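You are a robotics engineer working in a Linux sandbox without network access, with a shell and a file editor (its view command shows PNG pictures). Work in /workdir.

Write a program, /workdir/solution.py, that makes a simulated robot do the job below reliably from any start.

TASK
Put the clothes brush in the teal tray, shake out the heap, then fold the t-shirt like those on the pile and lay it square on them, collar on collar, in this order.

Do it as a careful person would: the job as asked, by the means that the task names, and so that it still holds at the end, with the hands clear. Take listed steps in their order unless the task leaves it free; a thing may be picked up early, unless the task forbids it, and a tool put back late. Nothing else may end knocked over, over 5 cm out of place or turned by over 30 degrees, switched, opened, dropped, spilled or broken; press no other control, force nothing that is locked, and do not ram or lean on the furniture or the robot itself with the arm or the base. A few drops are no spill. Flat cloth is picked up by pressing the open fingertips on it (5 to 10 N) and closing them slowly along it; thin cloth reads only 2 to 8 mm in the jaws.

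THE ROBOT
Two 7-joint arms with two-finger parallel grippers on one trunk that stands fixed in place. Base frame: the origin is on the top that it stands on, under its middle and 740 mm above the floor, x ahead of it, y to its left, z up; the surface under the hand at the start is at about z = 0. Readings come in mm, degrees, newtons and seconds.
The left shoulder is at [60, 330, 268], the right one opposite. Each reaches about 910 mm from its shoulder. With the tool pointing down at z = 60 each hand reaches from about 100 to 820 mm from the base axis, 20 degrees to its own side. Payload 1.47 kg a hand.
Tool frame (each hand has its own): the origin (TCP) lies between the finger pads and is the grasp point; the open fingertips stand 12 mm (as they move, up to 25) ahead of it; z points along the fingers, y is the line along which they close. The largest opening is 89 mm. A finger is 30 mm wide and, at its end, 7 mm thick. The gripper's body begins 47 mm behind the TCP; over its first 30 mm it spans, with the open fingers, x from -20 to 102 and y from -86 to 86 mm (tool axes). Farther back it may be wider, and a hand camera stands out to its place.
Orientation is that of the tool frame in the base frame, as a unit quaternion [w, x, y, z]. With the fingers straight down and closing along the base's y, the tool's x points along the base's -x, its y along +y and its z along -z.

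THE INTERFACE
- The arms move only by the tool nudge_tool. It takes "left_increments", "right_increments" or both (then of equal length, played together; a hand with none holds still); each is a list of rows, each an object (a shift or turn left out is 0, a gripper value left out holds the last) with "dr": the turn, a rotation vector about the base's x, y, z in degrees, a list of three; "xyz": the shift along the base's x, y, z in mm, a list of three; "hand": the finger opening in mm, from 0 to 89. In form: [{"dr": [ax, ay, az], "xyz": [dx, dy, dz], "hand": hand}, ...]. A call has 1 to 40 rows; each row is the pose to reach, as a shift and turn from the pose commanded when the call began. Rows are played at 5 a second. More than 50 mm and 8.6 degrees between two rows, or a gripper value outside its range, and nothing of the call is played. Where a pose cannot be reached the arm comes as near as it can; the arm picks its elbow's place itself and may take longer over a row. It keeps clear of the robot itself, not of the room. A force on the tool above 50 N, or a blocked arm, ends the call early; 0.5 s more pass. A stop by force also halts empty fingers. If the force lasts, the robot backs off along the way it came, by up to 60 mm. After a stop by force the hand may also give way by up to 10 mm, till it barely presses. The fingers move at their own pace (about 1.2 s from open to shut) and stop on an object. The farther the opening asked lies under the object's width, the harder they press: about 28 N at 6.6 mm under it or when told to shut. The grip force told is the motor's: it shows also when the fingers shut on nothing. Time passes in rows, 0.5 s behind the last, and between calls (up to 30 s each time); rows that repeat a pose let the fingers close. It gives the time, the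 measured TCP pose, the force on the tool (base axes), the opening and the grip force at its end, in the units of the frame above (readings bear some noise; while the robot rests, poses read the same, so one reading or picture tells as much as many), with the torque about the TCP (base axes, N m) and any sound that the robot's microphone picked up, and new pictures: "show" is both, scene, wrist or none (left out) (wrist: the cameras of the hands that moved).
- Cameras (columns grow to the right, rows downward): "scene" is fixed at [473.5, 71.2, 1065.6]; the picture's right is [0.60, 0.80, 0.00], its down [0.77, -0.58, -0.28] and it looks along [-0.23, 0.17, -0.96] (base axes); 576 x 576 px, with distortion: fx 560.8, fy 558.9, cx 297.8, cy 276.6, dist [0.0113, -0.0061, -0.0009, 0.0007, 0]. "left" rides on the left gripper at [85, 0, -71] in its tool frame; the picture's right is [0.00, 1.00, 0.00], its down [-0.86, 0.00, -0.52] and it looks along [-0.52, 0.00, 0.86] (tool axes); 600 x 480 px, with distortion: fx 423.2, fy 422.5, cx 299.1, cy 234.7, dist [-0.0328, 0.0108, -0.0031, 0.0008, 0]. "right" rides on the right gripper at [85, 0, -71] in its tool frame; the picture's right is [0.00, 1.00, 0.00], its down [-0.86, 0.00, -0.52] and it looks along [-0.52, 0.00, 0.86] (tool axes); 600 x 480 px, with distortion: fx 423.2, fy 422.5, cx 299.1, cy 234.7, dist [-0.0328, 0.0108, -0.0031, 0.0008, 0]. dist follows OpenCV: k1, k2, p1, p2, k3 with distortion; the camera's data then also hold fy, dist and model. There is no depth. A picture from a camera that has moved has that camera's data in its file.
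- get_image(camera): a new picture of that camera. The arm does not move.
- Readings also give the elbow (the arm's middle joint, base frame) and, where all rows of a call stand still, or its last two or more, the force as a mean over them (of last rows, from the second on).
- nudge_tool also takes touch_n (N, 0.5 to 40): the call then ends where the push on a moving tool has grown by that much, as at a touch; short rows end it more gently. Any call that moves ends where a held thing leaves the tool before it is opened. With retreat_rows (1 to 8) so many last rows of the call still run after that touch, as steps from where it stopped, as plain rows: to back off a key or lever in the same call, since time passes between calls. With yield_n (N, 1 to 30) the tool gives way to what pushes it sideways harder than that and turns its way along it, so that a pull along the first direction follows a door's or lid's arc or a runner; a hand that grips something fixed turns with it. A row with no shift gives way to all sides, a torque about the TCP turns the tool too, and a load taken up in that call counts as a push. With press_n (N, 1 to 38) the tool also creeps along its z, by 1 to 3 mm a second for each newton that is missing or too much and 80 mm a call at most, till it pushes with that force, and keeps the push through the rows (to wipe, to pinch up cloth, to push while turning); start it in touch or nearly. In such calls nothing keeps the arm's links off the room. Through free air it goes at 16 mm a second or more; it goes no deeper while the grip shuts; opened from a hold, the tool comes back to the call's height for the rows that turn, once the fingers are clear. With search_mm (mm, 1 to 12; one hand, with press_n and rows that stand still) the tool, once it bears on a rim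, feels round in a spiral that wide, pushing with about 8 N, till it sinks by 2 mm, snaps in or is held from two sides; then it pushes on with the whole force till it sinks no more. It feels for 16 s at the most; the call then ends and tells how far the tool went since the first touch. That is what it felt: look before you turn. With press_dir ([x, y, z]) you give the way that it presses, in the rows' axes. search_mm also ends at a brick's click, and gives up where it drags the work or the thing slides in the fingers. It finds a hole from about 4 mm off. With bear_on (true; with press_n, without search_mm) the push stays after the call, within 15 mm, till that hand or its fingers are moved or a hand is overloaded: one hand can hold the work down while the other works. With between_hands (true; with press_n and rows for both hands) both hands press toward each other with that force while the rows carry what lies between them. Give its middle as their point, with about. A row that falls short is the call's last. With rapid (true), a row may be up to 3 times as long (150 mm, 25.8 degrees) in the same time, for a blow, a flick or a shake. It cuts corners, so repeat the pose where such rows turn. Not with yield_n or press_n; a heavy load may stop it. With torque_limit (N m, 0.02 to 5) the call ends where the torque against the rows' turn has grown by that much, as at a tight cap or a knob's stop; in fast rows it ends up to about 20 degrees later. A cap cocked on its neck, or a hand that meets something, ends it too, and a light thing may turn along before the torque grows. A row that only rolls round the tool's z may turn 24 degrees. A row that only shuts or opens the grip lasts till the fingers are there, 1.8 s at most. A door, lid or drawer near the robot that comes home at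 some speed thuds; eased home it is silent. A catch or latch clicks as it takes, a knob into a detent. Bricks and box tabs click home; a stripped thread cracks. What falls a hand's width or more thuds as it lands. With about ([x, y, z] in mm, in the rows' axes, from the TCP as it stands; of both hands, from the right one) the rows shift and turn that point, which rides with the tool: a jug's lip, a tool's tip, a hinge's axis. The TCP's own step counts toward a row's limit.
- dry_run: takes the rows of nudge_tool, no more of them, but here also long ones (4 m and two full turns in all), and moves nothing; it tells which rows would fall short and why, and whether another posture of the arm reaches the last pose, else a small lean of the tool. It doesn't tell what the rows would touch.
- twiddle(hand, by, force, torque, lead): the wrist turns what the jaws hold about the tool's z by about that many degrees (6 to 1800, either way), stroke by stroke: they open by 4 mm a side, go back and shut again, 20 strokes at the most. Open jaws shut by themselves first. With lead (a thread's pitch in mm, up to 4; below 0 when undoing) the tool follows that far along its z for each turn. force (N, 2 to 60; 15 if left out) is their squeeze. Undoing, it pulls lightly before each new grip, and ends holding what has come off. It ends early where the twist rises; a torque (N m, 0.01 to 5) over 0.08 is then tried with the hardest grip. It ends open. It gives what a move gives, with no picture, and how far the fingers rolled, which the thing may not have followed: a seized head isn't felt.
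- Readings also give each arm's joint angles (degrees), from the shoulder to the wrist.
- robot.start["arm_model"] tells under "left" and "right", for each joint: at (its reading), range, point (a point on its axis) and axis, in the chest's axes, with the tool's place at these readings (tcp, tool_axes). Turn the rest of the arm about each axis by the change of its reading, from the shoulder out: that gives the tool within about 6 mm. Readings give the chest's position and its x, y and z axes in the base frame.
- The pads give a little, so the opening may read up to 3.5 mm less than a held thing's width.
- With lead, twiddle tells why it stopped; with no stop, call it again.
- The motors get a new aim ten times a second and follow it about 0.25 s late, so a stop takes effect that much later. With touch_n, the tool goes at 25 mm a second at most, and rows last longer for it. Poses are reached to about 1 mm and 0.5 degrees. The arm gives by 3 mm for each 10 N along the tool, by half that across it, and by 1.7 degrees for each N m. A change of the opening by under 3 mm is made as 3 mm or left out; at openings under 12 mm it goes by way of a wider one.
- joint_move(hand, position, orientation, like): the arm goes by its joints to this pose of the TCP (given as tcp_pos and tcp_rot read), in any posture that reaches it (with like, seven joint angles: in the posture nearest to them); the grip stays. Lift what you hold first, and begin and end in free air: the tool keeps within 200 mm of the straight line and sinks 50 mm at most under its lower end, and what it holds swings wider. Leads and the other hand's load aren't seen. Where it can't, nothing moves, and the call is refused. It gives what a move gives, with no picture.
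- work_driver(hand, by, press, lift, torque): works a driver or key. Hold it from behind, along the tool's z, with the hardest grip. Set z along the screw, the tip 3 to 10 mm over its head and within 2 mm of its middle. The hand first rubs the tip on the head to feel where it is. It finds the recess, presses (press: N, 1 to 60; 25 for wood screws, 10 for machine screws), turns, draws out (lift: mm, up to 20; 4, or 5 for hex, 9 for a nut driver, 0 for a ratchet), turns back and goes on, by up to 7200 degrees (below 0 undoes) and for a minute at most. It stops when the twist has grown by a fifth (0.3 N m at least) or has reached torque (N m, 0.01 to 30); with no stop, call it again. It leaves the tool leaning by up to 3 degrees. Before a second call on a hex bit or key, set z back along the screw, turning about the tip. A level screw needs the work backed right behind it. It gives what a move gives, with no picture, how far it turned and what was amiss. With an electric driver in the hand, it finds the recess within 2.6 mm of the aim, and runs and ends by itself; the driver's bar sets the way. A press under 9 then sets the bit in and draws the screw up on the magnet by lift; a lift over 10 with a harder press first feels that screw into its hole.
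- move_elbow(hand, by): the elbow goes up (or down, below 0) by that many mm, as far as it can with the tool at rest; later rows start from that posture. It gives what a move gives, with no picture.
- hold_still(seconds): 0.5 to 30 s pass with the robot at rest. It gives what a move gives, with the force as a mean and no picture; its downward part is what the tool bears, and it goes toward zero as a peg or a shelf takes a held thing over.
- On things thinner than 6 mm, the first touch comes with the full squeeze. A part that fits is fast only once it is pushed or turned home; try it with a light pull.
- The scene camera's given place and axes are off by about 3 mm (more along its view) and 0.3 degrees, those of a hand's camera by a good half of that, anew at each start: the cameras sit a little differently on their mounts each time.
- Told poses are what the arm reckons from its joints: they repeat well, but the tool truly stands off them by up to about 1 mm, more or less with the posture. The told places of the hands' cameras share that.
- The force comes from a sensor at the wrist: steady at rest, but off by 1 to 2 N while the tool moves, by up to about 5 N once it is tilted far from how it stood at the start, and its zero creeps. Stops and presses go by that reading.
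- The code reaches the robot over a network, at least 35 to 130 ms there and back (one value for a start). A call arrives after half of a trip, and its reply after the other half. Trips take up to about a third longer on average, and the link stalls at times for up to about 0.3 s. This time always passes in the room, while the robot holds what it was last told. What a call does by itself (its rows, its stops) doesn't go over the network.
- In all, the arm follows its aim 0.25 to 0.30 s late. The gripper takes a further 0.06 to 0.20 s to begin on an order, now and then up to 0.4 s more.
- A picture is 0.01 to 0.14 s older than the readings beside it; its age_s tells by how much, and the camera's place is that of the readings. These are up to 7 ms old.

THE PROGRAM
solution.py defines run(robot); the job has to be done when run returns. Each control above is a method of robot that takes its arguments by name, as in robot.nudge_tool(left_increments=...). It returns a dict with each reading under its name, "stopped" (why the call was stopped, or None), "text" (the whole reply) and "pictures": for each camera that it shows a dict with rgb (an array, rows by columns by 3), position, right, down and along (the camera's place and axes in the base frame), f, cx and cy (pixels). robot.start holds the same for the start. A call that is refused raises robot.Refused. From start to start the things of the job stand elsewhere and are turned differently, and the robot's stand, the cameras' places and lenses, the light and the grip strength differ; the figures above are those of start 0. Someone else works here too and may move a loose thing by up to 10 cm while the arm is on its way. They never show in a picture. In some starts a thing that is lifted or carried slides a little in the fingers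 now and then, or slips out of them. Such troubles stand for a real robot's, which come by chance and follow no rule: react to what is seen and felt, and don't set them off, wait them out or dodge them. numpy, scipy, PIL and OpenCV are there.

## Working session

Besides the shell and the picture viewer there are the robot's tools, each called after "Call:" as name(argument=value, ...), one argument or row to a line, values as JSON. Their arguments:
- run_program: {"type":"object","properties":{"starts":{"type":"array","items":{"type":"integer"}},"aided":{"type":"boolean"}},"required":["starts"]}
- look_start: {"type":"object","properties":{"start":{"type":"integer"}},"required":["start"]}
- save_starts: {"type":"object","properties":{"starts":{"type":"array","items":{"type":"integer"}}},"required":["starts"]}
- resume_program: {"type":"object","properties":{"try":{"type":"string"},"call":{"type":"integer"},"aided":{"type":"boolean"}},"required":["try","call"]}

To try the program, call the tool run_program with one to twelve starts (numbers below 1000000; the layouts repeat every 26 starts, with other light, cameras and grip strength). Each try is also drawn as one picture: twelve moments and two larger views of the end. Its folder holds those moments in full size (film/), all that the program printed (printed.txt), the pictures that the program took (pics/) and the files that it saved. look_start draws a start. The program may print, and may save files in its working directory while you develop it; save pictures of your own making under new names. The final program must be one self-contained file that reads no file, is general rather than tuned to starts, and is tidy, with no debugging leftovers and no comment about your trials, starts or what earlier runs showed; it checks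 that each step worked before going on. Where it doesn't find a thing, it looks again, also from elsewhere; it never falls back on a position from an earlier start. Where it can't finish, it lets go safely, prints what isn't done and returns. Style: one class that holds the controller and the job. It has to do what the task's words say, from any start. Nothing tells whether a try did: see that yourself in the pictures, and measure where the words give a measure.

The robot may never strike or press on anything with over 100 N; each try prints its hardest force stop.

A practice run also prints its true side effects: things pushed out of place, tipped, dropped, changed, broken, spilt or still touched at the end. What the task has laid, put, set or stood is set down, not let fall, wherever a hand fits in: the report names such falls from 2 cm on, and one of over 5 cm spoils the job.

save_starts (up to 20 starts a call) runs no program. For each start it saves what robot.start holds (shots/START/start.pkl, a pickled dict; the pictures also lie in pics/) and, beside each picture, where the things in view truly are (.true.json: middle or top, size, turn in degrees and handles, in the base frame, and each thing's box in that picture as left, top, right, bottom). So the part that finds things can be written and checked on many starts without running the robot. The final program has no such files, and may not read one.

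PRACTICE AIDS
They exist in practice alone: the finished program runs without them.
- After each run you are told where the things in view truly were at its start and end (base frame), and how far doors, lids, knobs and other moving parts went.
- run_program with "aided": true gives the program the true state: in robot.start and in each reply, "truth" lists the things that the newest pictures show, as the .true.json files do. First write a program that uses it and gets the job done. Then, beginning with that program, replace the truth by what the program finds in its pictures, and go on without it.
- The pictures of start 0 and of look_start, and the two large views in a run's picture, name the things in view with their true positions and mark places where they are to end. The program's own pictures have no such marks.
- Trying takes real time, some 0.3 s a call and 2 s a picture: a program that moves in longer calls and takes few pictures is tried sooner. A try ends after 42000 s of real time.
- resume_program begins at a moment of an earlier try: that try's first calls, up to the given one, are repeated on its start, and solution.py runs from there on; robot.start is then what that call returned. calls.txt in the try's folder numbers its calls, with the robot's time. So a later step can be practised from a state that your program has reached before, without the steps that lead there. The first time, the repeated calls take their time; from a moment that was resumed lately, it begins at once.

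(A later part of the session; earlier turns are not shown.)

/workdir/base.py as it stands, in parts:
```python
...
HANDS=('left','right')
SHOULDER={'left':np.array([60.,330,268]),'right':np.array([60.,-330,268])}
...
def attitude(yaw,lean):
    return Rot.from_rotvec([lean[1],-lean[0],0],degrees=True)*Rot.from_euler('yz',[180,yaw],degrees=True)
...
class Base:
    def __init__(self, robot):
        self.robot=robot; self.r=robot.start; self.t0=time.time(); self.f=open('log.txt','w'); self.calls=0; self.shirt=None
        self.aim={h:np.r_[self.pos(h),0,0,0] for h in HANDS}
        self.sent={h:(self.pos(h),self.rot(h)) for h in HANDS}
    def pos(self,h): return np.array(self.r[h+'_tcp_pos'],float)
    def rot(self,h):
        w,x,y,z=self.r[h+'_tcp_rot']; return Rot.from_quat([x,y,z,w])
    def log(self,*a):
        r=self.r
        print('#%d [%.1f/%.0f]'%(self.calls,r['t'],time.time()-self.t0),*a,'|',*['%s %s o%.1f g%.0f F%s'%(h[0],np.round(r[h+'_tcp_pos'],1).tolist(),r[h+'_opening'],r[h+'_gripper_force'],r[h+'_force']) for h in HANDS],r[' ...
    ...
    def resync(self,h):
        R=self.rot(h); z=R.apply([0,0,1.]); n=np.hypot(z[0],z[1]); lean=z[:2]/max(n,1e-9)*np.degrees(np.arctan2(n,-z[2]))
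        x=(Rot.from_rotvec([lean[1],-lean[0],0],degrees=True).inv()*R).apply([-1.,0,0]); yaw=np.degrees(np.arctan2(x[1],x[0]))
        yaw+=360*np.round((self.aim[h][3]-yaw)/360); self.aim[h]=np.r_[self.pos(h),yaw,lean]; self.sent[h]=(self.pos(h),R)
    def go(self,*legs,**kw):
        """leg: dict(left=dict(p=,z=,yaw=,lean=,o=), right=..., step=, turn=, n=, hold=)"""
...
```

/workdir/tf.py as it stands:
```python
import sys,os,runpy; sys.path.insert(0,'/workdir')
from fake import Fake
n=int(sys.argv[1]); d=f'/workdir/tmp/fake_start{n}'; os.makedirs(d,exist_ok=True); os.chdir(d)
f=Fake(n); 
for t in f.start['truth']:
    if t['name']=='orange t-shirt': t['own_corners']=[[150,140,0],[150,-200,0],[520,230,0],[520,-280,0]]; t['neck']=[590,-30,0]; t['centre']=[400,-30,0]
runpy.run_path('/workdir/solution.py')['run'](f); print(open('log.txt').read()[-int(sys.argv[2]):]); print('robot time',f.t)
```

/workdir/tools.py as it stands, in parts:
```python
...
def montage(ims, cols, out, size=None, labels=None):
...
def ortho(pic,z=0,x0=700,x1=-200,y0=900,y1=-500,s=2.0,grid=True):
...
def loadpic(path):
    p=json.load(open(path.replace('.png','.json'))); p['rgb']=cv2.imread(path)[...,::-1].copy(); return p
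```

```bash
cd /workdir; cut -c1-175 runs/005_start2/log.txt; for s in 0 2 3 7 1 11 5 9 4 6 10; do tail -1 runs/005_start$s/log.txt | cut -c1-30; done; cat >> tools.py <<'E'
import os
def fused(run,idx,s=2.0,x0=680,x1=40,y0=380,y1=-440,z=5):
    """ortho of wrist pictures with this index: left half from left cam, right half from right"""
    ims={c:ortho(loadpic(f'{run}/pics/{idx:03d}_{c}.png'),z,x0,x1,y0,y1,s,False) for c in ('left','right') if os.path.exists(f'{run}/pics/{idx:03d}_{c}.png')}
    a=ims['left']; k=int((y0+20)/s); a[:,k:]=ims['right'][:,k:]; return a
E
ls runs/005_start2/pics | grep png | tr '\n' ' '
```

```text
#0 [0.0/0] across 1 press 0 edge False | l [355.5, 533.4, 361.7] o88.9 g0 F[0.0, 0.0, 0.0] r [384.8, 75.3, 345.8] o88.9 g0 F[0.0, 0.0, 0.0] 
   truth 1 [[417.0, 99.0, 4.0], [460.0, 57.0, 2.0], [427.0, -77.0, 1.0], [371.0, 48.0, 1.0]] [438.0, 18.0, 68.0] 0.16 113.0
   truth 2 [[417.0, 99.0, 4.0], [460.0, 57.0, 2.0], [427.0, -77.0, 1.0], [371.0, 48.0, 1.0]] [438.0, 18.0, 68.0] 0.16 113.0
   truth 3 [[417.0, 99.0, 4.0], [460.0, 57.0, 2.0], [427.0, -77.0, 1.0], [371.0, 48.0, 1.0]] [438.0, 18.0, 68.0] 0.16 113.0
#3 [8.1/26] brush | l [509.5, 260.4, 35.7] o33.9 g23 F[0.0, 0.2, 0.4] r [419.6, -150.1, 360.1] o88.9 g0 F[-0.3, -0.2, 0.3] 
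   truth 4 [[417.0, 99.0, 4.0], [460.0, 57.0, 2.0], [427.0, -77.0, 1.0], [371.0, 48.0, 1.0]] [438.0, 18.0, 68.0] 0.16 113.0
#4 [13.7/47] tray | l [431.4, 640.4, 200.2] o45.8 g0 F[0.1, 0.1, 0.5] r [419.6, -150.1, 360.1] o88.9 g0 F[-0.3, -0.1, 0.3] 
   truth 5 [[417.0, 99.0, 4.0], [460.0, 57.0, 2.0], [427.0, -77.0, 1.0], [371.0, 48.0, 1.0]] [438.0, 18.0, 68.0] 0.16 113.0
#5 [15.7/55] look | l [369.0, 259.8, 519.2] o88.9 g0 F[-0.4, -0.2, 0.5] r [370.0, -300.2, 520.1] o88.9 g0 F[-0.3, -0.3, 0.3] 
   truth 6 [[417.0, 99.0, 3.0], [461.0, 56.0, 1.0], [425.0, -87.0, 1.0], [370.0, 47.0, 1.0]] [433.0, 15.0, 58.0] 0.17 92.0
#6 [21.4/204] grab | l [369.6, 330.0, 419.8] o88.9 g0 F[0.3, -0.5, 0.2] r [441.4, 43.2, 85.4] o4.5 g28 F[-0.1, -0.1, 0.9] 
   truth 7 [[345.0, 105.0, 152.0], [402.0, 91.0, 175.0], [359.0, 30.0, 412.0], [364.0, 46.0, 308.0]] [375.0, 33.0, 535.0] 0.09 585.0
#7 [25.3/356] hang | l [369.4, 429.6, 400.0] o88.9 g0 F[0.0, -0.4, 0.0] r [390.5, 59.8, 580.5] o4.5 g28 F[0.0, -0.2, -0.6] 
   truth 8 [[323.0, 1.0, 2.0], [406.0, -24.0, 1.0], [343.0, -367.0, 18.0], [322.0, -179.0, 1.0]] [367.0, -364.0, 147.0] 0.25 183.0
#8 [29.8/507] tail laid | l [368.9, 200.1, 420.2] o88.9 g0 F[0.1, -0.2, 0.1] r [390.3, -330.4, 181.9] o4.5 g28 F[-0.3, 0.3, -0.3] 
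#8 [29.8/507] tail [316.  10.] [ 0.36 -0.93] | l [368.9, 200.1, 420.2] o88.9 g0 F[0.1, -0.2, 0.1] r [390.3, -330.4, 181.9] o4.5 g28 F[-0.3, 0.3, -0.3] 
   truth 9 [[322.0, -1.0, 2.0], [406.0, -24.0, 1.0], [345.0, -369.0, 17.0], [322.0, -180.0, 1.0]] [367.0, -365.0, 147.0] 0.25 183.0
#9 [32.5/607] down | l [321.9, -4.6, 25.8] o44.8 g0 F[-0.8, 0.8, 5.0] r [390.2, -330.4, 181.9] o4.5 g28 F[-0.2, 0.2, -0.4] 
   truth 10 [[324.0, -7.0, 1.0], [401.0, -24.0, 1.0], [345.0, -369.0, 17.0], [322.0, -180.0, 1.0]] [367.0, -365.0, 147.0] 0.24 183.0
#10 [34.8/702] closed | l [323.0, -5.0, 26.9] o5.9 g19 F[0.3, -0.4, 6.7] r [390.2, -330.4, 181.9] o4.5 g28 F[-0.1, 0.2, -0.4] 
   truth 11 [[323.0, -6.0, 174.0], [386.0, -7.0, 2.0], [361.0, -361.0, 3.0], [303.0, -156.0, 1.0]] [380.0, -378.0, 28.0] 0.25 195.0
#11 [36.5/770] swap | l [321.5, -3.5, 200.3] o5.9 g18 F[0.1, -0.4, -0.2] r [389.9, -330.4, 182.9] o59.5 g0 F[-0.2, 0.3, -0.1] 
   truth 12 [[402.0, -74.0, 662.0], [436.0, -22.0, 419.0], [410.0, -56.0, 179.0], [336.0, -35.0, 335.0]] [362.0, -164.0, 247.0] 0.09 692.0
#12 [40.8/902] hang | l [389.7, -59.1, 680.1] o5.6 g18 F[-0.5, 0.0, -1.4] r [369.9, -429.6, 400.5] o88.9 g0 F[-0.1, 0.0, 0.0] 
   truth 13 [[391.0, 268.0, 191.0], [397.0, 139.0, 2.0], [396.0, -108.0, 1.0], [338.0, 67.0, 1.0]] [362.0, -109.0, 8.0] 0.28 212.0
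#13 [45.4/1029] tail laid | l [389.9, 269.8, 217.9] o5.6 g18 F[0.2, -0.2, -0.3] r [370.5, -260.5, 420.2] o88.9 g0 F[-0.3, 0.2, -0.1] 
#13 [45.4/1029] tail [ 412. -146.] [0.2  0.98] | l [389.9, 269.8, 217.9] o5.6 g18 F[0.2, -0.2, -0.3] r [370.5, -260.5, 420.2] o88.9 g0 F[-0.3, 0.2, -0.1] 
   truth 14 [[391.0, 268.0, 191.0], [397.0, 139.0, 2.0], [400.0, -107.0, 1.0], [338.0, 67.0, 1.0]] [363.0, -111.0, 4.0] 0.28 211.0
#14 [48.1/1106] down | l [389.9, 269.8, 217.9] o5.6 g17 F[0.1, -0.2, -0.6] r [416.6, -131.5, 26.7] o45.1 g1 F[-0.4, -1.4, 5.5] 
   truth 15 [[391.0, 268.0, 191.0], [397.0, 139.0, 2.0], [410.0, -106.0, 1.0], [337.0, 66.0, 1.0]] [385.0, -112.0, 2.0] 0.26 212.0
#15 [50.5/1189] closed | l [389.9, 269.8, 217.9] o5.6 g18 F[0.1, -0.2, -0.3] r [417.9, -131.1, 28.3] o5.6 g18 F[1.1, -0.8, 7.2] 
   truth 16 [[401.0, 187.0, 493.0], [407.0, 60.0, 239.0], [390.0, -226.0, 489.0], [357.0, -82.0, 246.0]] [379.0, -240.0, 477.0] 0.19 520.0
#16 [53.7/1306] up 447.7402894856026 | l [400.2, 189.0, 520.1] o5.6 g18 F[-0.2, -0.4, -0.3] r [399.6, -249.6, 519.8] o5.2 g17 F[0.0, 0.2, -0.5] 
   truth 17 [[400.0, 204.0, 493.0], [408.0, 63.0, 245.0], [390.0, -243.0, 488.0], [363.0, -75.0, 260.0]] [379.0, -254.0, 475.0] 0.18 521.0
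#17 [54.7/1359] stretch 473 0.0 | l [399.5, 206.0, 519.7] o5.6 g18 F[0.0, -0.4, -0.1] r [399.6, -267.0, 520.4] o5.2 g17 F[-0.1, 0.2, -0.4] 
   truth 18 [[400.0, 217.0, 492.0], [410.0, 63.0, 251.0], [391.0, -255.0, 488.0], [362.0, -67.0, 274.0]] [379.0, -262.0, 474.0] 0.16 521.0
#18 [56.3/1417] stretch 498 0.5 | l [399.7, 218.0, 519.4] o5.6 g18 F[-0.1, -0.9, 0.1] r [400.5, -278.6, 520.7] o5.2 g17 F[-0.3, 0.7, -0.2] 
   truth 19 [[400.0, 229.0, 493.0], [417.0, 63.0, 260.0], [391.0, -267.0, 486.0], [361.0, -54.0, 294.0]] [374.0, -267.0, 473.0] 0.16 521.0
#19 [57.2/1443] stretch 523 1.3 | l [399.1, 230.9, 519.6] o5.6 g18 F[0.2, -1.6, 0.0] r [400.0, -291.1, 519.7] o5.2 g17 F[-0.1, 1.7, -0.3] 
   truth 20 [[400.0, 241.0, 492.0], [415.0, 60.0, 270.0], [390.0, -277.0, 486.0], [363.0, -48.0, 309.0]] [380.0, -271.0, 472.0] 0.16 521.0
#20 [58.0/1468] stretch 548 3.9 | l [399.0, 242.6, 519.5] o5.6 g18 F[0.4, -4.3, -0.3] r [399.6, -302.3, 520.6] o5.2 g17 F[-0.1, 4.1, -0.2] 
   truth 21 [[300.0, 237.0, 493.0], [369.0, 62.0, 274.0], [290.0, -275.0, 485.0], [287.0, -48.0, 297.0]] [279.0, -269.0, 472.0] 0.19 519.0
#21 [61.7/1583] shaken | l [298.9, 238.3, 519.8] o5.6 g18 F[0.3, -2.7, -0.1] r [299.6, -298.6, 519.9] o5.2 g16 F[0.0, 2.2, -0.5] 
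   truth 22 [[590.0, 219.0, 8.0], [412.0, 66.0, 2.0], [574.0, -274.0, 8.0], [392.0, -48.0, 2.0]] [560.0, -266.0, 25.0] 0.47 36.0
#22 [67.2/1734] laid | l [584.2, 238.9, 129.7] o50.4 g0 F[0.1, -0.1, -0.3] r [584.8, -298.9, 130.8] o49.7 g0 F[-0.8, 0.1, -0.3] 
   truth 23 [[590.0, 219.0, 8.0], [412.0, 66.0, 2.0], [574.0, -274.0, 8.0], [392.0, -48.0, 2.0]] [560.0, -266.0, 25.0] 0.47 36.0
#23 [68.8/1741] look | l [369.8, 259.5, 519.4] o88.9 g0 F[0.4, 0.4, 0.6] r [369.7, -299.7, 519.5] o88.5 g0 F[-0.1, -0.2, -1.0] 
#23 [68.8/1741] targets [[407.0, -50.0], [572.0, -259.0]] | l [369.8, 259.5, 519.4] o88.9 g0 F[0.4, 0.4, 0.6] r [369.7, -299.7, 519.5] o88.5 g0 F[-0.1, -0.2, -1.0] 
   truth 24 [[590.0, 219.0, 8.0], [412.0, 66.0, 2.0], [567.0, -275.0, 6.0], [393.0, -48.0, 2.0]] [566.0, -265.0, 26.0] 0.47 32.0
#24 [72.0/1784] down | l [406.7, -50.0, 25.7] o45.5 g0 F[-0.6, 0.7, 3.5] r [575.4, -257.0, 29.7] o45.5 g2 F[0.5, 1.8, 8.4] 
   truth 25 [[597.0, 213.0, 8.0], [411.0, 65.0, 2.0], [578.0, -265.0, 6.0], [403.0, -45.0, 3.0]] [577.0, -255.0, 40.0] 0.45 41.0
#25 [77.9/2084] SHORT right [ 572. -259.   25. -231.    0.    0.] | l [408.9, -49.6, 27.0] o5.9 g3 F[0.7, 0.9, 7.1] r [576.0, -257.3, 32.2] o8.0 g27 F[1.6, 1.2, 9.1] 
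#25 [77.9/2084] closed | l [408.9, -49.6, 27.0] o5.9 g3 F[0.7, 0.9, 7.1] r [576.0, -257.3, 32.2] o8.0 g27 F[1.6, 1.2, 9.1] 
   truth 26 [[404.0, 131.0, 172.0], [327.0, -135.0, 176.0], [393.0, -167.0, 527.0], [401.0, 105.0, 536.0]] [398.0, -160.0, 561.0] 0.14 562.0
#26 [81.0/2209] SHORT right [ 400. -158.  560. -270.    2.    1.] | l [399.9, 98.7, 560.4] o3.5 g27 F[-0.1, -0.3, -0.2] r [395.9, -160.0, 553.2] o7.7 g26 F[0.0, -0.2, -0.6] 
#26 [81.0/2209] up 266.85688175723567 | l [399.9, 98.7, 560.4] o3.5 g27 F[-0.1, -0.3, -0.2] r [395.9, -160.0, 553.2] o7.7 g26 F[0.0, -0.2, -0.6] 
   truth 27 [[444.0, 104.0, 176.0], [347.0, -164.0, 182.0], [398.0, -183.0, 535.0], [401.0, 122.0, 536.0]] [403.0, -176.0, 568.0] 0.12 568.0
#27 [82.0/2245] stretch 292 0.9 | l [399.5, 115.6, 560.2] o3.5 g28 F[0.0, -1.3, -0.2] r [400.7, -176.0, 560.6] o7.7 g26 F[-0.1, 0.7, -0.4] 
   truth 28 [[437.0, 105.0, 179.0], [355.0, -179.0, 179.0], [397.0, -194.0, 534.0], [400.0, 134.0, 536.0]] [398.0, -177.0, 569.0] 0.12 569.0
#28 [82.9/2274] stretch 317 3.4 | l [399.5, 126.7, 559.8] o3.5 g28 F[-0.1, -3.3, -0.5] r [400.3, -187.2, 560.0] o7.7 g26 F[-0.1, 3.5, -0.2] 
   truth 29 [[401.0, 97.0, 188.0], [301.0, -174.0, 173.0], [297.0, -191.0, 535.0], [299.0, 130.0, 536.0]] [299.0, -174.0, 569.0] 0.15 570.0
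#29 [86.3/2394] shaken | l [299.9, 122.4, 559.9] o3.5 g28 F[0.1, -2.6, 0.0] r [300.4, -183.4, 560.3] o7.3 g26 F[0.2, 1.9, -0.5] 
   truth 30 [[344.0, 103.0, 1.0], [299.0, -200.0, 2.0], [553.0, -190.0, 25.0], [575.0, 114.0, 21.0]] [590.0, -171.0, 49.0] 0.56 63.0
#30 [92.2/2612] laid | l [585.0, 123.8, 130.4] o50.4 g0 F[0.2, -0.3, 0.0] r [585.0, -184.0, 130.7] o49.7 g0 F[-0.1, -0.3, 0.0] 
   truth 31 [[344.0, 103.0, 1.0], [299.0, -200.0, 2.0], [553.0, -190.0, 25.0], [576.0, 114.0, 21.0]] [590.0, -171.0, 49.0] 0.56 63.0
#31 [93.8/2632] look | l [369.2, 259.7, 519.7] o88.9 g0 F[-0.4, -0.3, -0.2] r [370.3, -300.2, 519.3] o88.5 g0 F[-0.1, 0.1, -0.8] 
#31 [93.8/2632] targets [[574.0, -14.0], [562.0, -181.0]] | l [369.2, 259.7, 519.7] o88.9 g0 F[-0.4, -0.3, -0.2] r [370.3, -300.2, 519.3] o88.5 g0 F[-0.1, 0.1, -0.8] 
   truth 32 [[344.0, 103.0, 1.0], [299.0, -200.0, 2.0], [548.0, -193.0, 18.0], [583.0, 112.0, 24.0]] [590.0, -168.0, 6.0] 0.57 48.0
#32 [96.9/2694] down | l [576.2, -14.4, 28.2] o45.5 g1 F[0.7, 0.0, 5.8] r [565.8, -181.2, 30.3] o45.8 g2 F[0.4, -1.5, 8.4] 
   truth 33 [[344.0, 103.0, 2.0], [298.0, -199.0, 2.0], [562.0, -193.0, 17.0], [586.0, 111.0, 29.0]] [577.0, -167.0, 6.0] 0.55 50.0
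#33 [102.8/3047] SHORT right [ 562. -181.   25. -274.    0.    0.] | l [577.3, -14.8, 31.1] o6.3 g12 F[1.5, -0.3, 8.8] r [567.4, -180.4, 33.3] o9.4 g27 F[2.4, -0.2, 10.7] 
#33 [102.8/3047] closed | l [577.3, -14.8, 31.1] o6.3 g12 F[1.5, -0.3, 8.8] r [567.4, -180.4, 33.3] o9.4 g27 F[2.4, -0.2, 10.7] 
   truth 34 [[357.0, 124.0, 232.0], [333.0, -158.0, 245.0], [392.0, -121.0, 535.0], [400.0, 144.0, 481.0]] [422.0, -104.0, 524.0] 0.15 569.0
#34 [105.8/3210] SHORT right [ 400. -109.  560. -270.    5.    3.] | l [399.7, 49.0, 559.7] o4.9 g28 F[-0.4, -0.3, -0.1] r [394.3, -109.4, 552.2] o9.1 g25 F[-0.2, -0.3, -0.8] 
#34 [105.8/3210] up 167.6778533378812 | l [399.7, 49.0, 559.7] o4.9 g28 F[-0.4, -0.3, -0.1] r [394.3, -109.4, 552.2] o9.1 g25 F[-0.2, -0.3, -0.8] 
   truth 35 [[359.0, 131.0, 229.0], [326.0, -175.0, 255.0], [397.0, -138.0, 543.0], [396.0, 150.0, 475.0]] [423.0, -94.0, 535.0] 0.17 576.0
#35 [106.6/3244] stretch 193 0.5 | l [399.1, 65.6, 559.7] o4.9 g28 F[-0.4, -1.0, -0.4] r [400.5, -125.9, 559.8] o9.1 g25 F[-0.4, 0.0, -0.8] 
   truth 36 [[382.0, 142.0, 228.0], [335.0, -161.0, 247.0], [397.0, -151.0, 543.0], [399.0, 163.0, 475.0]] [415.0, -83.0, 534.0] 0.15 576.0
#36 [107.5/3273] stretch 218 0.6 | l [399.9, 78.6, 559.4] o4.9 g28 F[-0.2, -1.1, -0.5] r [400.4, -138.8, 559.4] o9.1 g25 F[0.1, 0.1, -0.5] 
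   truth 37 [[395.0, 143.0, 225.0], [354.0, -168.0, 242.0], [398.0, -164.0, 543.0], [402.0, 172.0, 473.0]] [412.0, -70.0, 531.0] 0.15 577.0
#37 [108.3/3301] stretch 243 1.5 | l [399.3, 90.1, 559.5] o4.9 g28 F[-0.7, -1.8, -0.5] r [400.8, -151.6, 560.1] o9.1 g26 F[0.2, 1.1, -0.6] 
   truth 38 [[391.0, 145.0, 226.0], [364.0, -163.0, 238.0], [397.0, -177.0, 543.0], [397.0, 179.0, 471.0]] [422.0, -58.0, 539.0] 0.15 576.0
#38 [109.3/3333] stretch 268 2.2 | l [399.4, 103.3, 559.6] o4.9 g28 F[-0.1, -2.7, 0.1] r [400.3, -163.9, 559.9] o9.1 g25 F[-0.3, 1.8, 0.2] 
   truth 39 [[393.0, 150.0, 226.0], [364.0, -160.0, 236.0], [397.0, -187.0, 544.0], [396.0, 191.0, 471.0]] [434.0, -46.0, 540.0] 0.15 577.0
#39 [110.2/3362] stretch 293 3.5 | l [399.6, 114.7, 560.0] o4.9 g28 F[-0.5, -3.6, -0.2] r [399.8, -174.6, 560.0] o9.1 g25 F[-0.5, 3.3, -0.6] 
   truth 40 [[340.0, 150.0, 231.0], [326.0, -162.0, 235.0], [297.0, -183.0, 544.0], [272.0, 179.0, 471.0]] [340.0, -42.0, 516.0] 0.15 576.0
#40 [113.4/3470] shaken | l [299.5, 110.6, 559.9] o4.9 g28 F[0.2, -2.5, -0.3] r [300.3, -170.5, 559.8] o8.8 g25 F[-0.4, 1.8, 0.0] 
   truth 41 [[393.0, 151.0, 2.0], [388.0, -159.0, 4.0], [582.0, -191.0, 19.0], [574.0, 218.0, 8.0]] [633.0, -36.0, -21.0] 0.51 53.0
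#41 [119.3/3646] laid | l [585.1, 111.1, 129.8] o50.4 g0 F[0.2, -0.2, 0.5] r [585.2, -171.4, 130.2] o49.7 g0 F[-0.3, -0.2, 0.0] 
   truth 42 [[393.0, 151.0, 2.0], [388.0, -159.0, 4.0], [582.0, -191.0, 19.0], [574.0, 218.0, 8.0]] [632.0, -36.0, -21.0] 0.51 53.0
#42 [121.7/3665] look | l [370.0, 260.0, 519.4] o88.9 g0 F[-0.1, -0.1, 0.0] r [371.5, -299.6, 518.4] o88.9 g0 F[0.0, -0.2, 0.0] 
#41 [124.1/3248] look | l [370
#42 [121.7/3665] look | l [370
#22 [82.5/2130] targets [[409.
#39 [130.6/3558] look | l [370
#41 [132.3/3587] look | l [367
#29 [111.4/3269] targets [[574
#22 [69.6/1773] targets [[412.
#22 [68.8/1862] targets [[441.
#40 [118.8/3313] look | l [370
#30 [100.9/2943] targets [[512
#40 [131.6/4218] look | l [367
000_left.png 000_right.png 000_scene.png 001_left.png 001_right.png 001_scene.png 002_left.png 002_right.png 006_left.png 006_right.png 006_scene.png 007_left.png 007_right.png 009_left.png 009_right.png 009_scene.png 010_left.png 010_right.png 010_scene.png 011_left.png 012_left.png 015_left.png 015_right.png 015_scene.png 016_left.png 016_right.png 016_scene.png 017_right.png 018_right.png 026_left.png 026_right.png 026_scene.png 029_left.png 029_right.png 029_scene.png 030_left.png 030_right.png 031_left.png 031_right.png 037_left.png 037_right.png 037_scene.png 040_left.png 040_right.png 040_scene.png 041_left.png 041_right.png 042_left.png 042_right.png 051_left.png 051_right.png 051_scene.png 053_left.png 053_right.png 053_scene.png 
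```

```bash
cd /workdir
cat >> tools.py <<'E'
def looks(run):
    out=[]
    for f in sorted(glob.glob(run+'/pics/*_left.json')):
        p=json.load(open(f))['position']
        if abs(p[2]-591)<6 and abs(p[1]-345)<8: out.append(int(os.path.basename(f)[:3]))
    return out
E
python3 -c "
from tools import *
S=[0,2,3,7,1,11,5,9,4,6,10]
ims=[fused(f'runs/005_start{s}',looks(f'runs/005_start{s}')[1],s=1.6,x0=680,x1=230,y0=340,y1=-380) for s in S]
montage(ims,3,'tmp/a.png',labels=S)
ims=[];lab=[]
for s in S:
    for i in looks(f'runs/005_start{s}')[2:]:
        ims.append(fused(f'runs/005_start{s}',i,s=1.6,x0=680,x1=230,y0=340,y1=-380)); lab.append(s)
montage(ims,4,'tmp/b.png',labels=lab)
"
```

```text
Traceback (most recent call last):
  File "<string>", line 4, in <module>
    ims=[fused(f'runs/005_start{s}',looks(f'runs/005_start{s}')[1],s=1.6,x0=680,x1=230,y0=340,y1=-380) for s in S]
                                    ~~~~~~~~~~~~~~~~~~~~~~~~~~~^^^
IndexError: list index out of range
```

View /workdir/tmp/a.png

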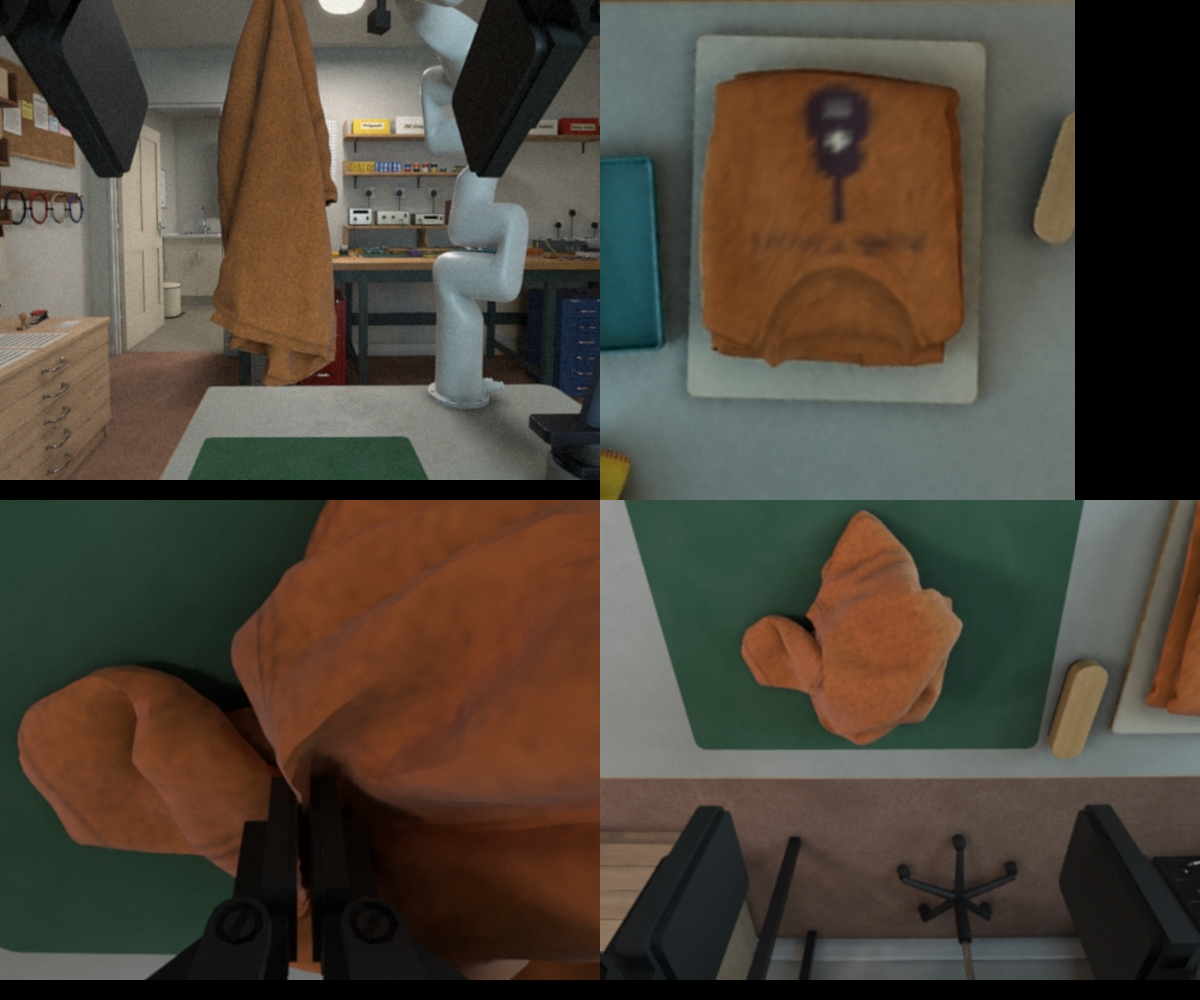

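View /workdir/tmp/b.png

```text
The path /workdir/tmp/b.png does not exist. Please provide a valid path.
```

```bash
cd /workdir; python3 -c "
from tools import *
S=[0,2,3,7,1,11,5,9,4,6,10]
for s in S: print(s,looks(f'runs/005_start{s}'))
"; grep -h -E "SHORT" runs/005_start*/log.txt | grep -v "  25\. \|  2[0-9]\. -" | cut -c1-150 | head -30; grep -h -v -E "^(#|t:|left_|right_|chest| t:|left j|right j|$)" runs/005_start*/text.txt | cut -c1-200 | sort | uniq -c | sort -rn | head -20
```

```text
0 [7, 30, 43, 52]
2 [6, 29, 40, 53]
3 [7]
7 [6, 26, 29, 40, 49]
1 [6, 30, 42, 51]
11 [7, 27, 38]
5 [6, 28]
9 [6, 27]
4 [6, 27, 41, 50]
6 [6, 29, 38]
10 [6, 30, 41, 50]
#36 [110.9/2891] SHORT right [ 400. -172.  560. -270.    2.    1.] | l [399.9, 112.0, 559.8] o4.0 g28 F[0.2, 0.1, -0.8] r [394.9, -173.2, 553.1] o2.9 
#26 [81.0/2209] SHORT right [ 400. -158.  560. -270.    2.    1.] | l [399.9, 98.7, 560.4] o3.5 g27 F[-0.1, -0.3, -0.2] r [395.9, -160.0, 553.2] o7.7 
#34 [105.8/3210] SHORT right [ 400. -109.  560. -270.    5.    3.] | l [399.7, 49.0, 559.7] o4.9 g28 F[-0.4, -0.3, -0.1] r [394.3, -109.4, 552.2] o9.1
#36 [104.9/2866] SHORT left [400.  94. 560. -90.   7.  -5.] | l [395.5, 94.7, 552.5] o4.8 g27 F[0.0, 0.0, -0.4] r [400.6, -154.2, 559.5] o5.5 g17 F[0.
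#36 [118.6/3313] SHORT left [400.  90. 560. -90.   7.  -5.] | l [397.3, 85.6, 552.9] o3.1 g28 F[0.0, -7.2, 0.0] r [396.2, -146.6, 555.8] o7.6 g17 F[-0
```

```bash
cd /workdir; sed -i 's/abs(p\[2\]-591)<6 and abs(p\[1\]-345)<8/abs(p[2]-585)<25 and abs(p[1]-345)<20 and abs(p[0]-370)<22/' tools.py; tail -3 runs/005_start3/log.txt | cut -c1-170; python3 -c "
from tools import *
S=[0,2,3,7,1,11,5,9,4,6,10]
S=[s for s in S if len(looks(f'runs/005_start{s}'))>1]
ims=[fused(f'runs/005_start{s}',looks(f'runs/005_start{s}')[1],s=1.6,x0=680,x1=230,y0=340,y1=-380) for s in S]
montage(ims,3,'tmp/a.png',labels=S)
ims=[];lab=[]
for s in S:
    for i in looks(f'runs/005_start{s}')[2:]:
        ims.append(fused(f'runs/005_start{s}',i,s=1.6,x0=680,x1=230,y0=340,y1=-380)); lab.append(s)
montage(ims,4,'tmp/b.png',labels=lab)
"
```

```text
   truth 22 [[366.0, -161.0, 10.0], [590.0, -256.0, 2.0], [458.0, 1.0, 1.0], [397.0, 115.0, 17.0]] [588.0, 233.0, 2.0] 0.53 36.0
#22 [82.5/2130] look | l [370.2, 260.9, 515.5] o88.8 g0 F[-0.1, -0.3, 0.3] r [369.3, -300.6, 516.6] o88.8 g0 F[-0.2, 0.1, 0.1] 
#22 [82.5/2130] targets [[409.0, 106.0], [473.0, 4.0]] | l [370.2, 260.9, 515.5] o88.8 g0 F[-0.1, -0.3, 0.3] r [369.3, -300.6, 516.6] o88.8 g0 F[-0.2, 0.1, 0.1] 
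```

View /workdir/tmp/a.png

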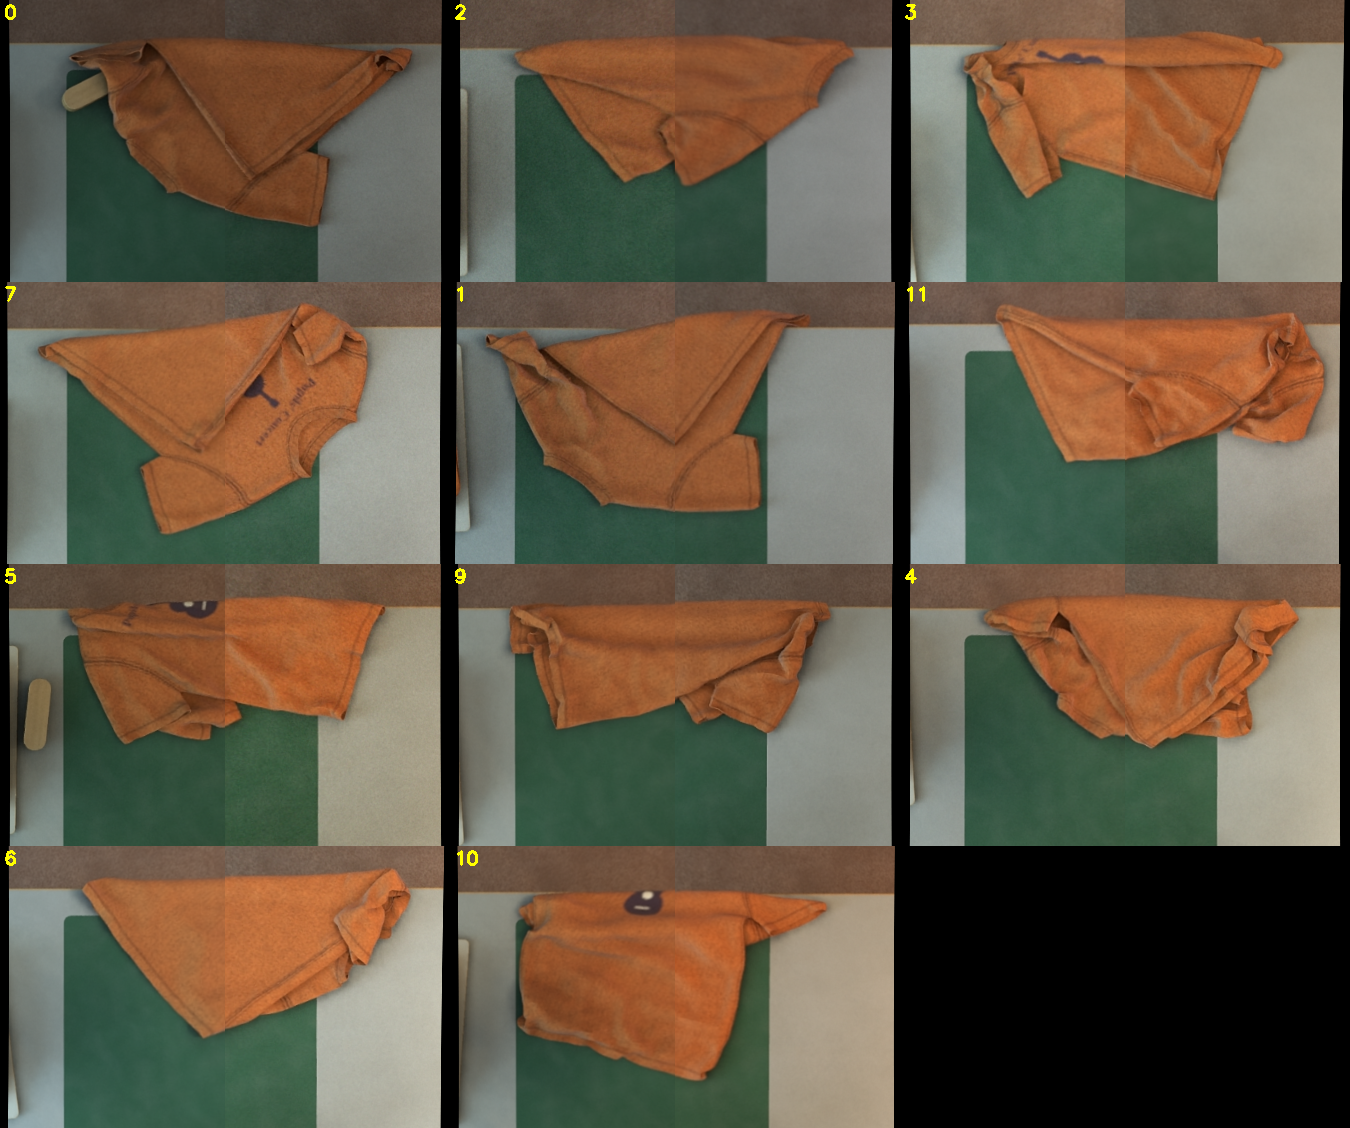

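View /workdir/tmp/b.png

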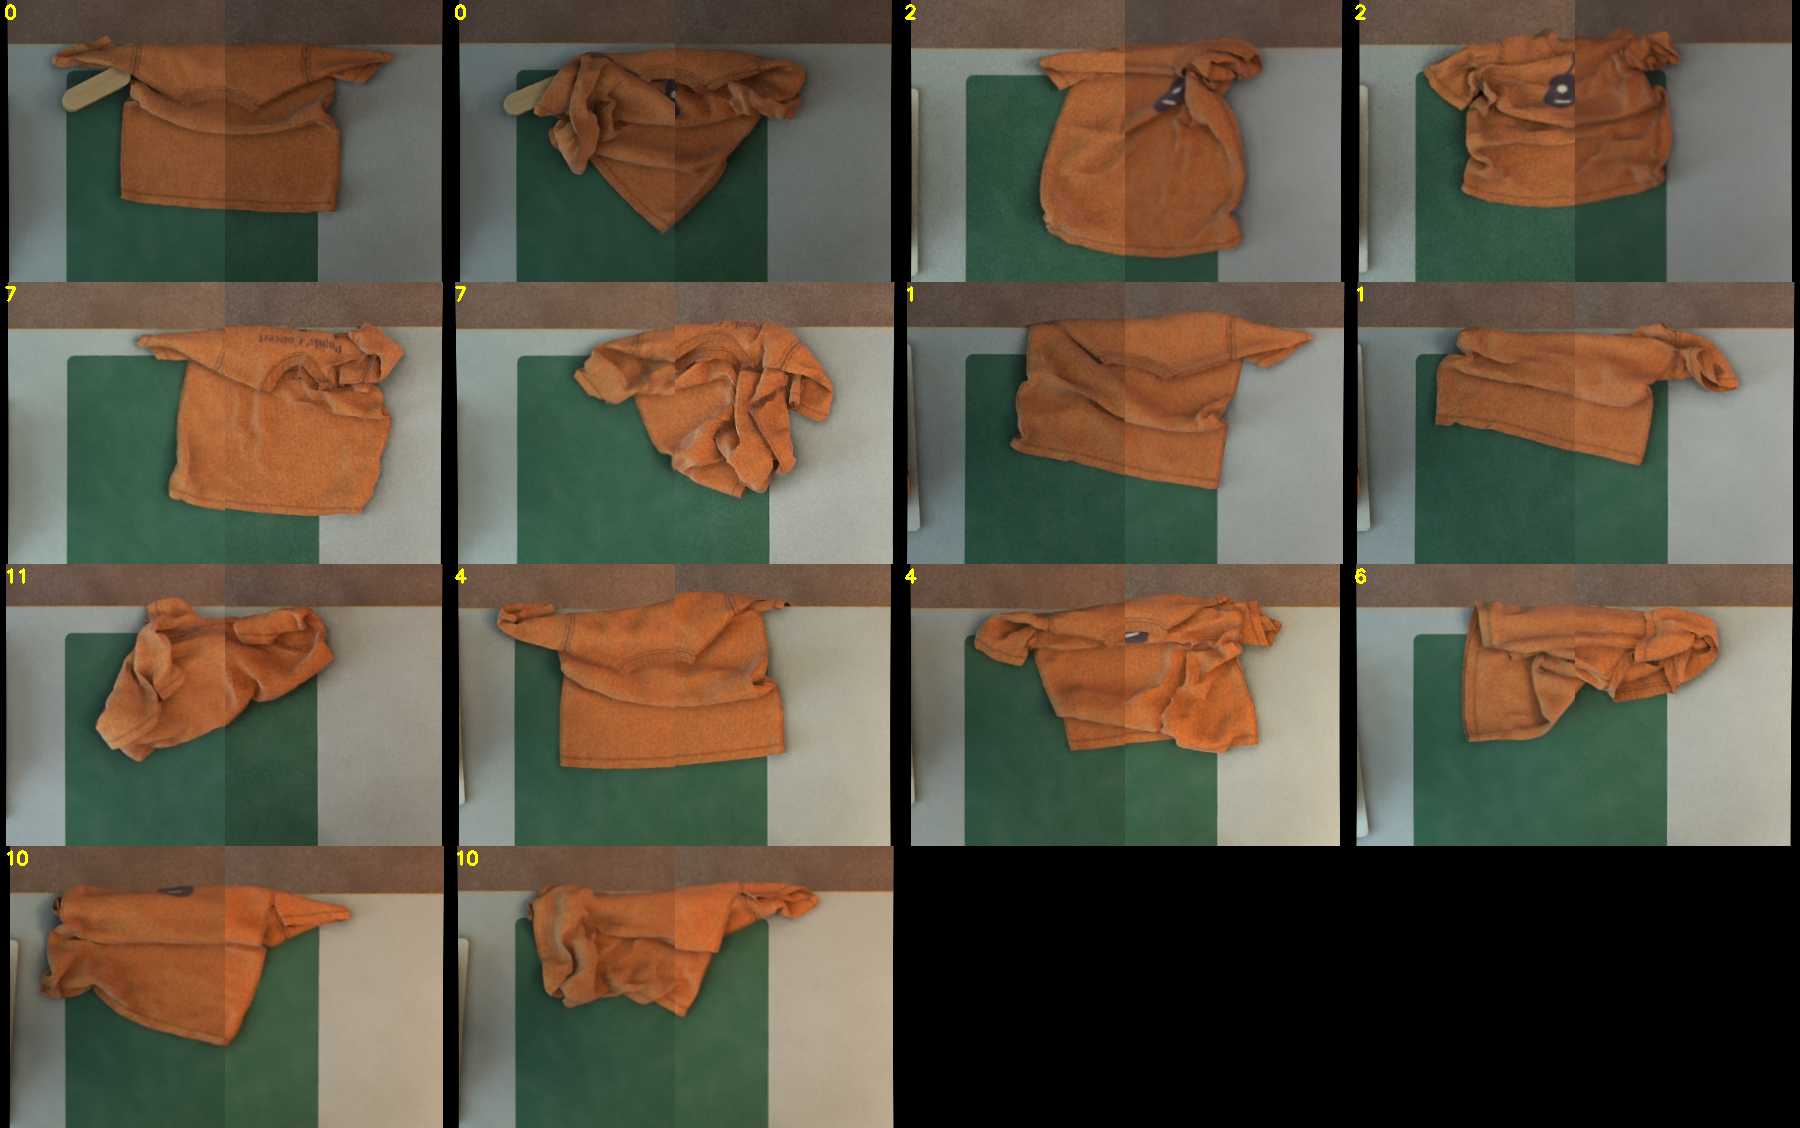

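```bash
cd /workdir
python3 - <<'E'
import re
s=open('/workdir/base.py').read()
s=s.replace("""        self.sent={h:(self.pos(h),self.rot(h)) for h in HANDS}
""","""        self.sent={}
        for h in HANDS:
            d=self.pos(h)-SHOULDER[h]; self.aim[h][3]=np.degrees(np.arctan2(d[1],d[0]))-180; self.resync(h)
""")
open('/workdir/base.py','w').write(s)
E
cp exp.py exp005.py; cat > exp.py <<'E'
def run(robot):
    j=Base(robot); j.log(time.time())
    if os.getcwd().endswith('start2') or 'start2' in os.getcwd():
        j.go(dict(left=dict(p=(300,200,200),yaw=-180,o=45),right=dict(p=(300,-260,200),yaw=-180,o=45)))
        for z in (40,26,24,22,20):
            j.go({'left':dict(z=z),'right':dict(z=z),'step':20}); j.log('touch',z)
        j.go({'left':dict(z=200),'right':dict(z=200)})
        j.go(dict(left=dict(p=(330,150,250),yaw=-180),right=dict(p=(330,-150,250),yaw=-180)),show='both')
        j.go(dict(left=dict(p=(330,150,350),lean=(-40,0)),right=dict(p=(330,-150,350),lean=(-40,0))),show='both')
    else:
        j.go(dict(left=dict(p=(300,200,200),yaw=-180,o=45),right=dict(p=(300,-200,200),yaw=-180,o=45)))
        for yaw,lean in ((-180,0),(-180,15),(-90,0),(-90,15)):
          for P in ((140,160),(170,170),(150,100),(150,50),(250,277)):
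            a={}
            for h,s in (('left',1),('right',-1)):
                p=np.array([P[0],s*P[1],40.]); d=(SHOULDER[h]-p)[:2]; d=d/np.linalg.norm(d)*lean
                R=attitude(yaw if s>0 else -360-yaw,d)
                a[h+'_increments']=[{'xyz':(p-j.sent[h][0]).tolist(),'dr':(R*j.sent[h][1].inv()).as_rotvec(degrees=True).tolist()}]
            r=robot.dry_run(**a); print(yaw,lean,P,r['text'][:400],[k for k in r if k not in ('text',)] if P==(140,160) and lean==0 and yaw==-180 else '',file=j.f)
    j.log(time.time())
E
cat base.py exp.py > solution.py
python3 -c "
from tools import *
ims=[fused(f'runs/005_start{s}',looks(f'runs/005_start{s}')[1],s=0.75,x0=660,x1=260,y0=310,y1=-330) for s in (7,5,11,0)]
montage(ims,2,'tmp/a.png')"
```

```text
(no output)
```

Call:
resume_program(
  try="005_start2",
  call=5,
)

```text
start 2: the program ran to its end; ended at 31 s after 9 calls; force stops 0; side effects: none; picture: runs/006_start2/film.png
truly, at the start (base frame, mm): clothes brush middle [510.0, 261.0, 15.0], turned 85.0 degrees; teal tray top [432.0, 641.0, 4.0], turned 110.0 degrees; orange t-shirt middle [441.0, 43.0, 38.0], its own corners (two of the hem, then the upper outer ends) [[417.0, 99.0, 4.0], [460.0, 57.0, 2.0], [427.0, -77.0, 1.0], [371.0, 48.0, 1.0]], the middle of its top edge [438.0, 18.0, 68.0], 16% lying open; folded orange t-shirt middle [392.0, 434.0, 40.0], turned 91.0 degrees; folded orange t-shirt middle [395.0, 430.0, 19.0], turned 89.0 degrees; shirt board middle [395.0, 433.0, 5.0], turned 90.0 degrees; teal tray middle [432.0, 641.0, 10.0], turned 110.0 degrees; yellow duster middle [118.0, 658.0, 22.0], its own corners [[-4.0, 639.0, 21.0], [58.0, 664.0, 0.0], [226.0, 642.0, 2.0], [251.0, 664.0, 25.0]],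 20% lying open
truly, at the end (base frame, mm): clothes brush middle [431.0, 641.0, 19.0], turned 110.0 degrees; teal tray top [432.0, 641.0, 4.0], turned 110.0 degrees; orange t-shirt middle [441.0, 43.0, 38.0], its own corners (two of the hem, then the upper outer ends) [[417.0, 99.0, 4.0], [460.0, 57.0, 2.0], [427.0, -77.0, 1.0], [371.0, 48.0, 1.0]], the middle of its top edge [438.0, 18.0, 68.0], 16% lying open; folded orange t-shirt middle [392.0, 434.0, 40.0], turned 91.0 degrees; folded orange t-shirt middle [395.0, 430.0, 19.0], turned 89.0 degrees
```

Call:
resume_program(
  try="005_start3",
  call=5,
)

```text
start 3: the program ran to its end; ended at 24 s after 21 calls; force stops 0; side effects: none; picture: runs/007_start3/film.png
truly, at the start (base frame, mm): clothes brush middle [479.0, 255.0, 15.0], turned 69.0 degrees; teal tray top [428.0, 647.0, 4.0], turned 85.0 degrees; orange t-shirt middle [432.0, 29.0, 37.0], its own corners (two of the hem, then the upper outer ends) [[349.0, 38.0, 2.0], [440.0, 55.0, 2.0], [450.0, -73.0, 1.0], [375.0, 103.0, 1.0]], the middle of its top edge [528.0, -35.0, 2.0], 17% lying open; folded orange t-shirt middle [348.0, 448.0, 40.0], turned 97.0 degrees; folded orange t-shirt middle [347.0, 440.0, 19.0], turned 94.0 degrees; shirt board middle [350.0, 447.0, 5.0], turned 96.0 degrees; teal tray middle [428.0, 647.0, 10.0], turned 85.0 degrees
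truly, at the end (base frame, mm): clothes brush middle [429.0, 647.0, 19.0], turned 85.0 degrees; teal tray top [428.0, 647.0, 4.0], turned 85.0 degrees; orange t-shirt middle [432.0, 29.0, 37.0], its own corners (two of the hem, then the upper outer ends) [[349.0, 38.0, 2.0], [440.0, 55.0, 2.0], [450.0, -73.0, 1.0], [375.0, 103.0, 1.0]], the middle of its top edge [528.0, -35.0, 2.0], 17% lying open; folded orange t-shirt middle [348.0, 448.0, 40.0], turned 97.0 degrees; folded orange t-shirt middle [347.0, 440.0, 19.0], turned 94.0 degrees; shirt board middle [350.0, 447.0, 5.0], turned 96.0 degrees
```

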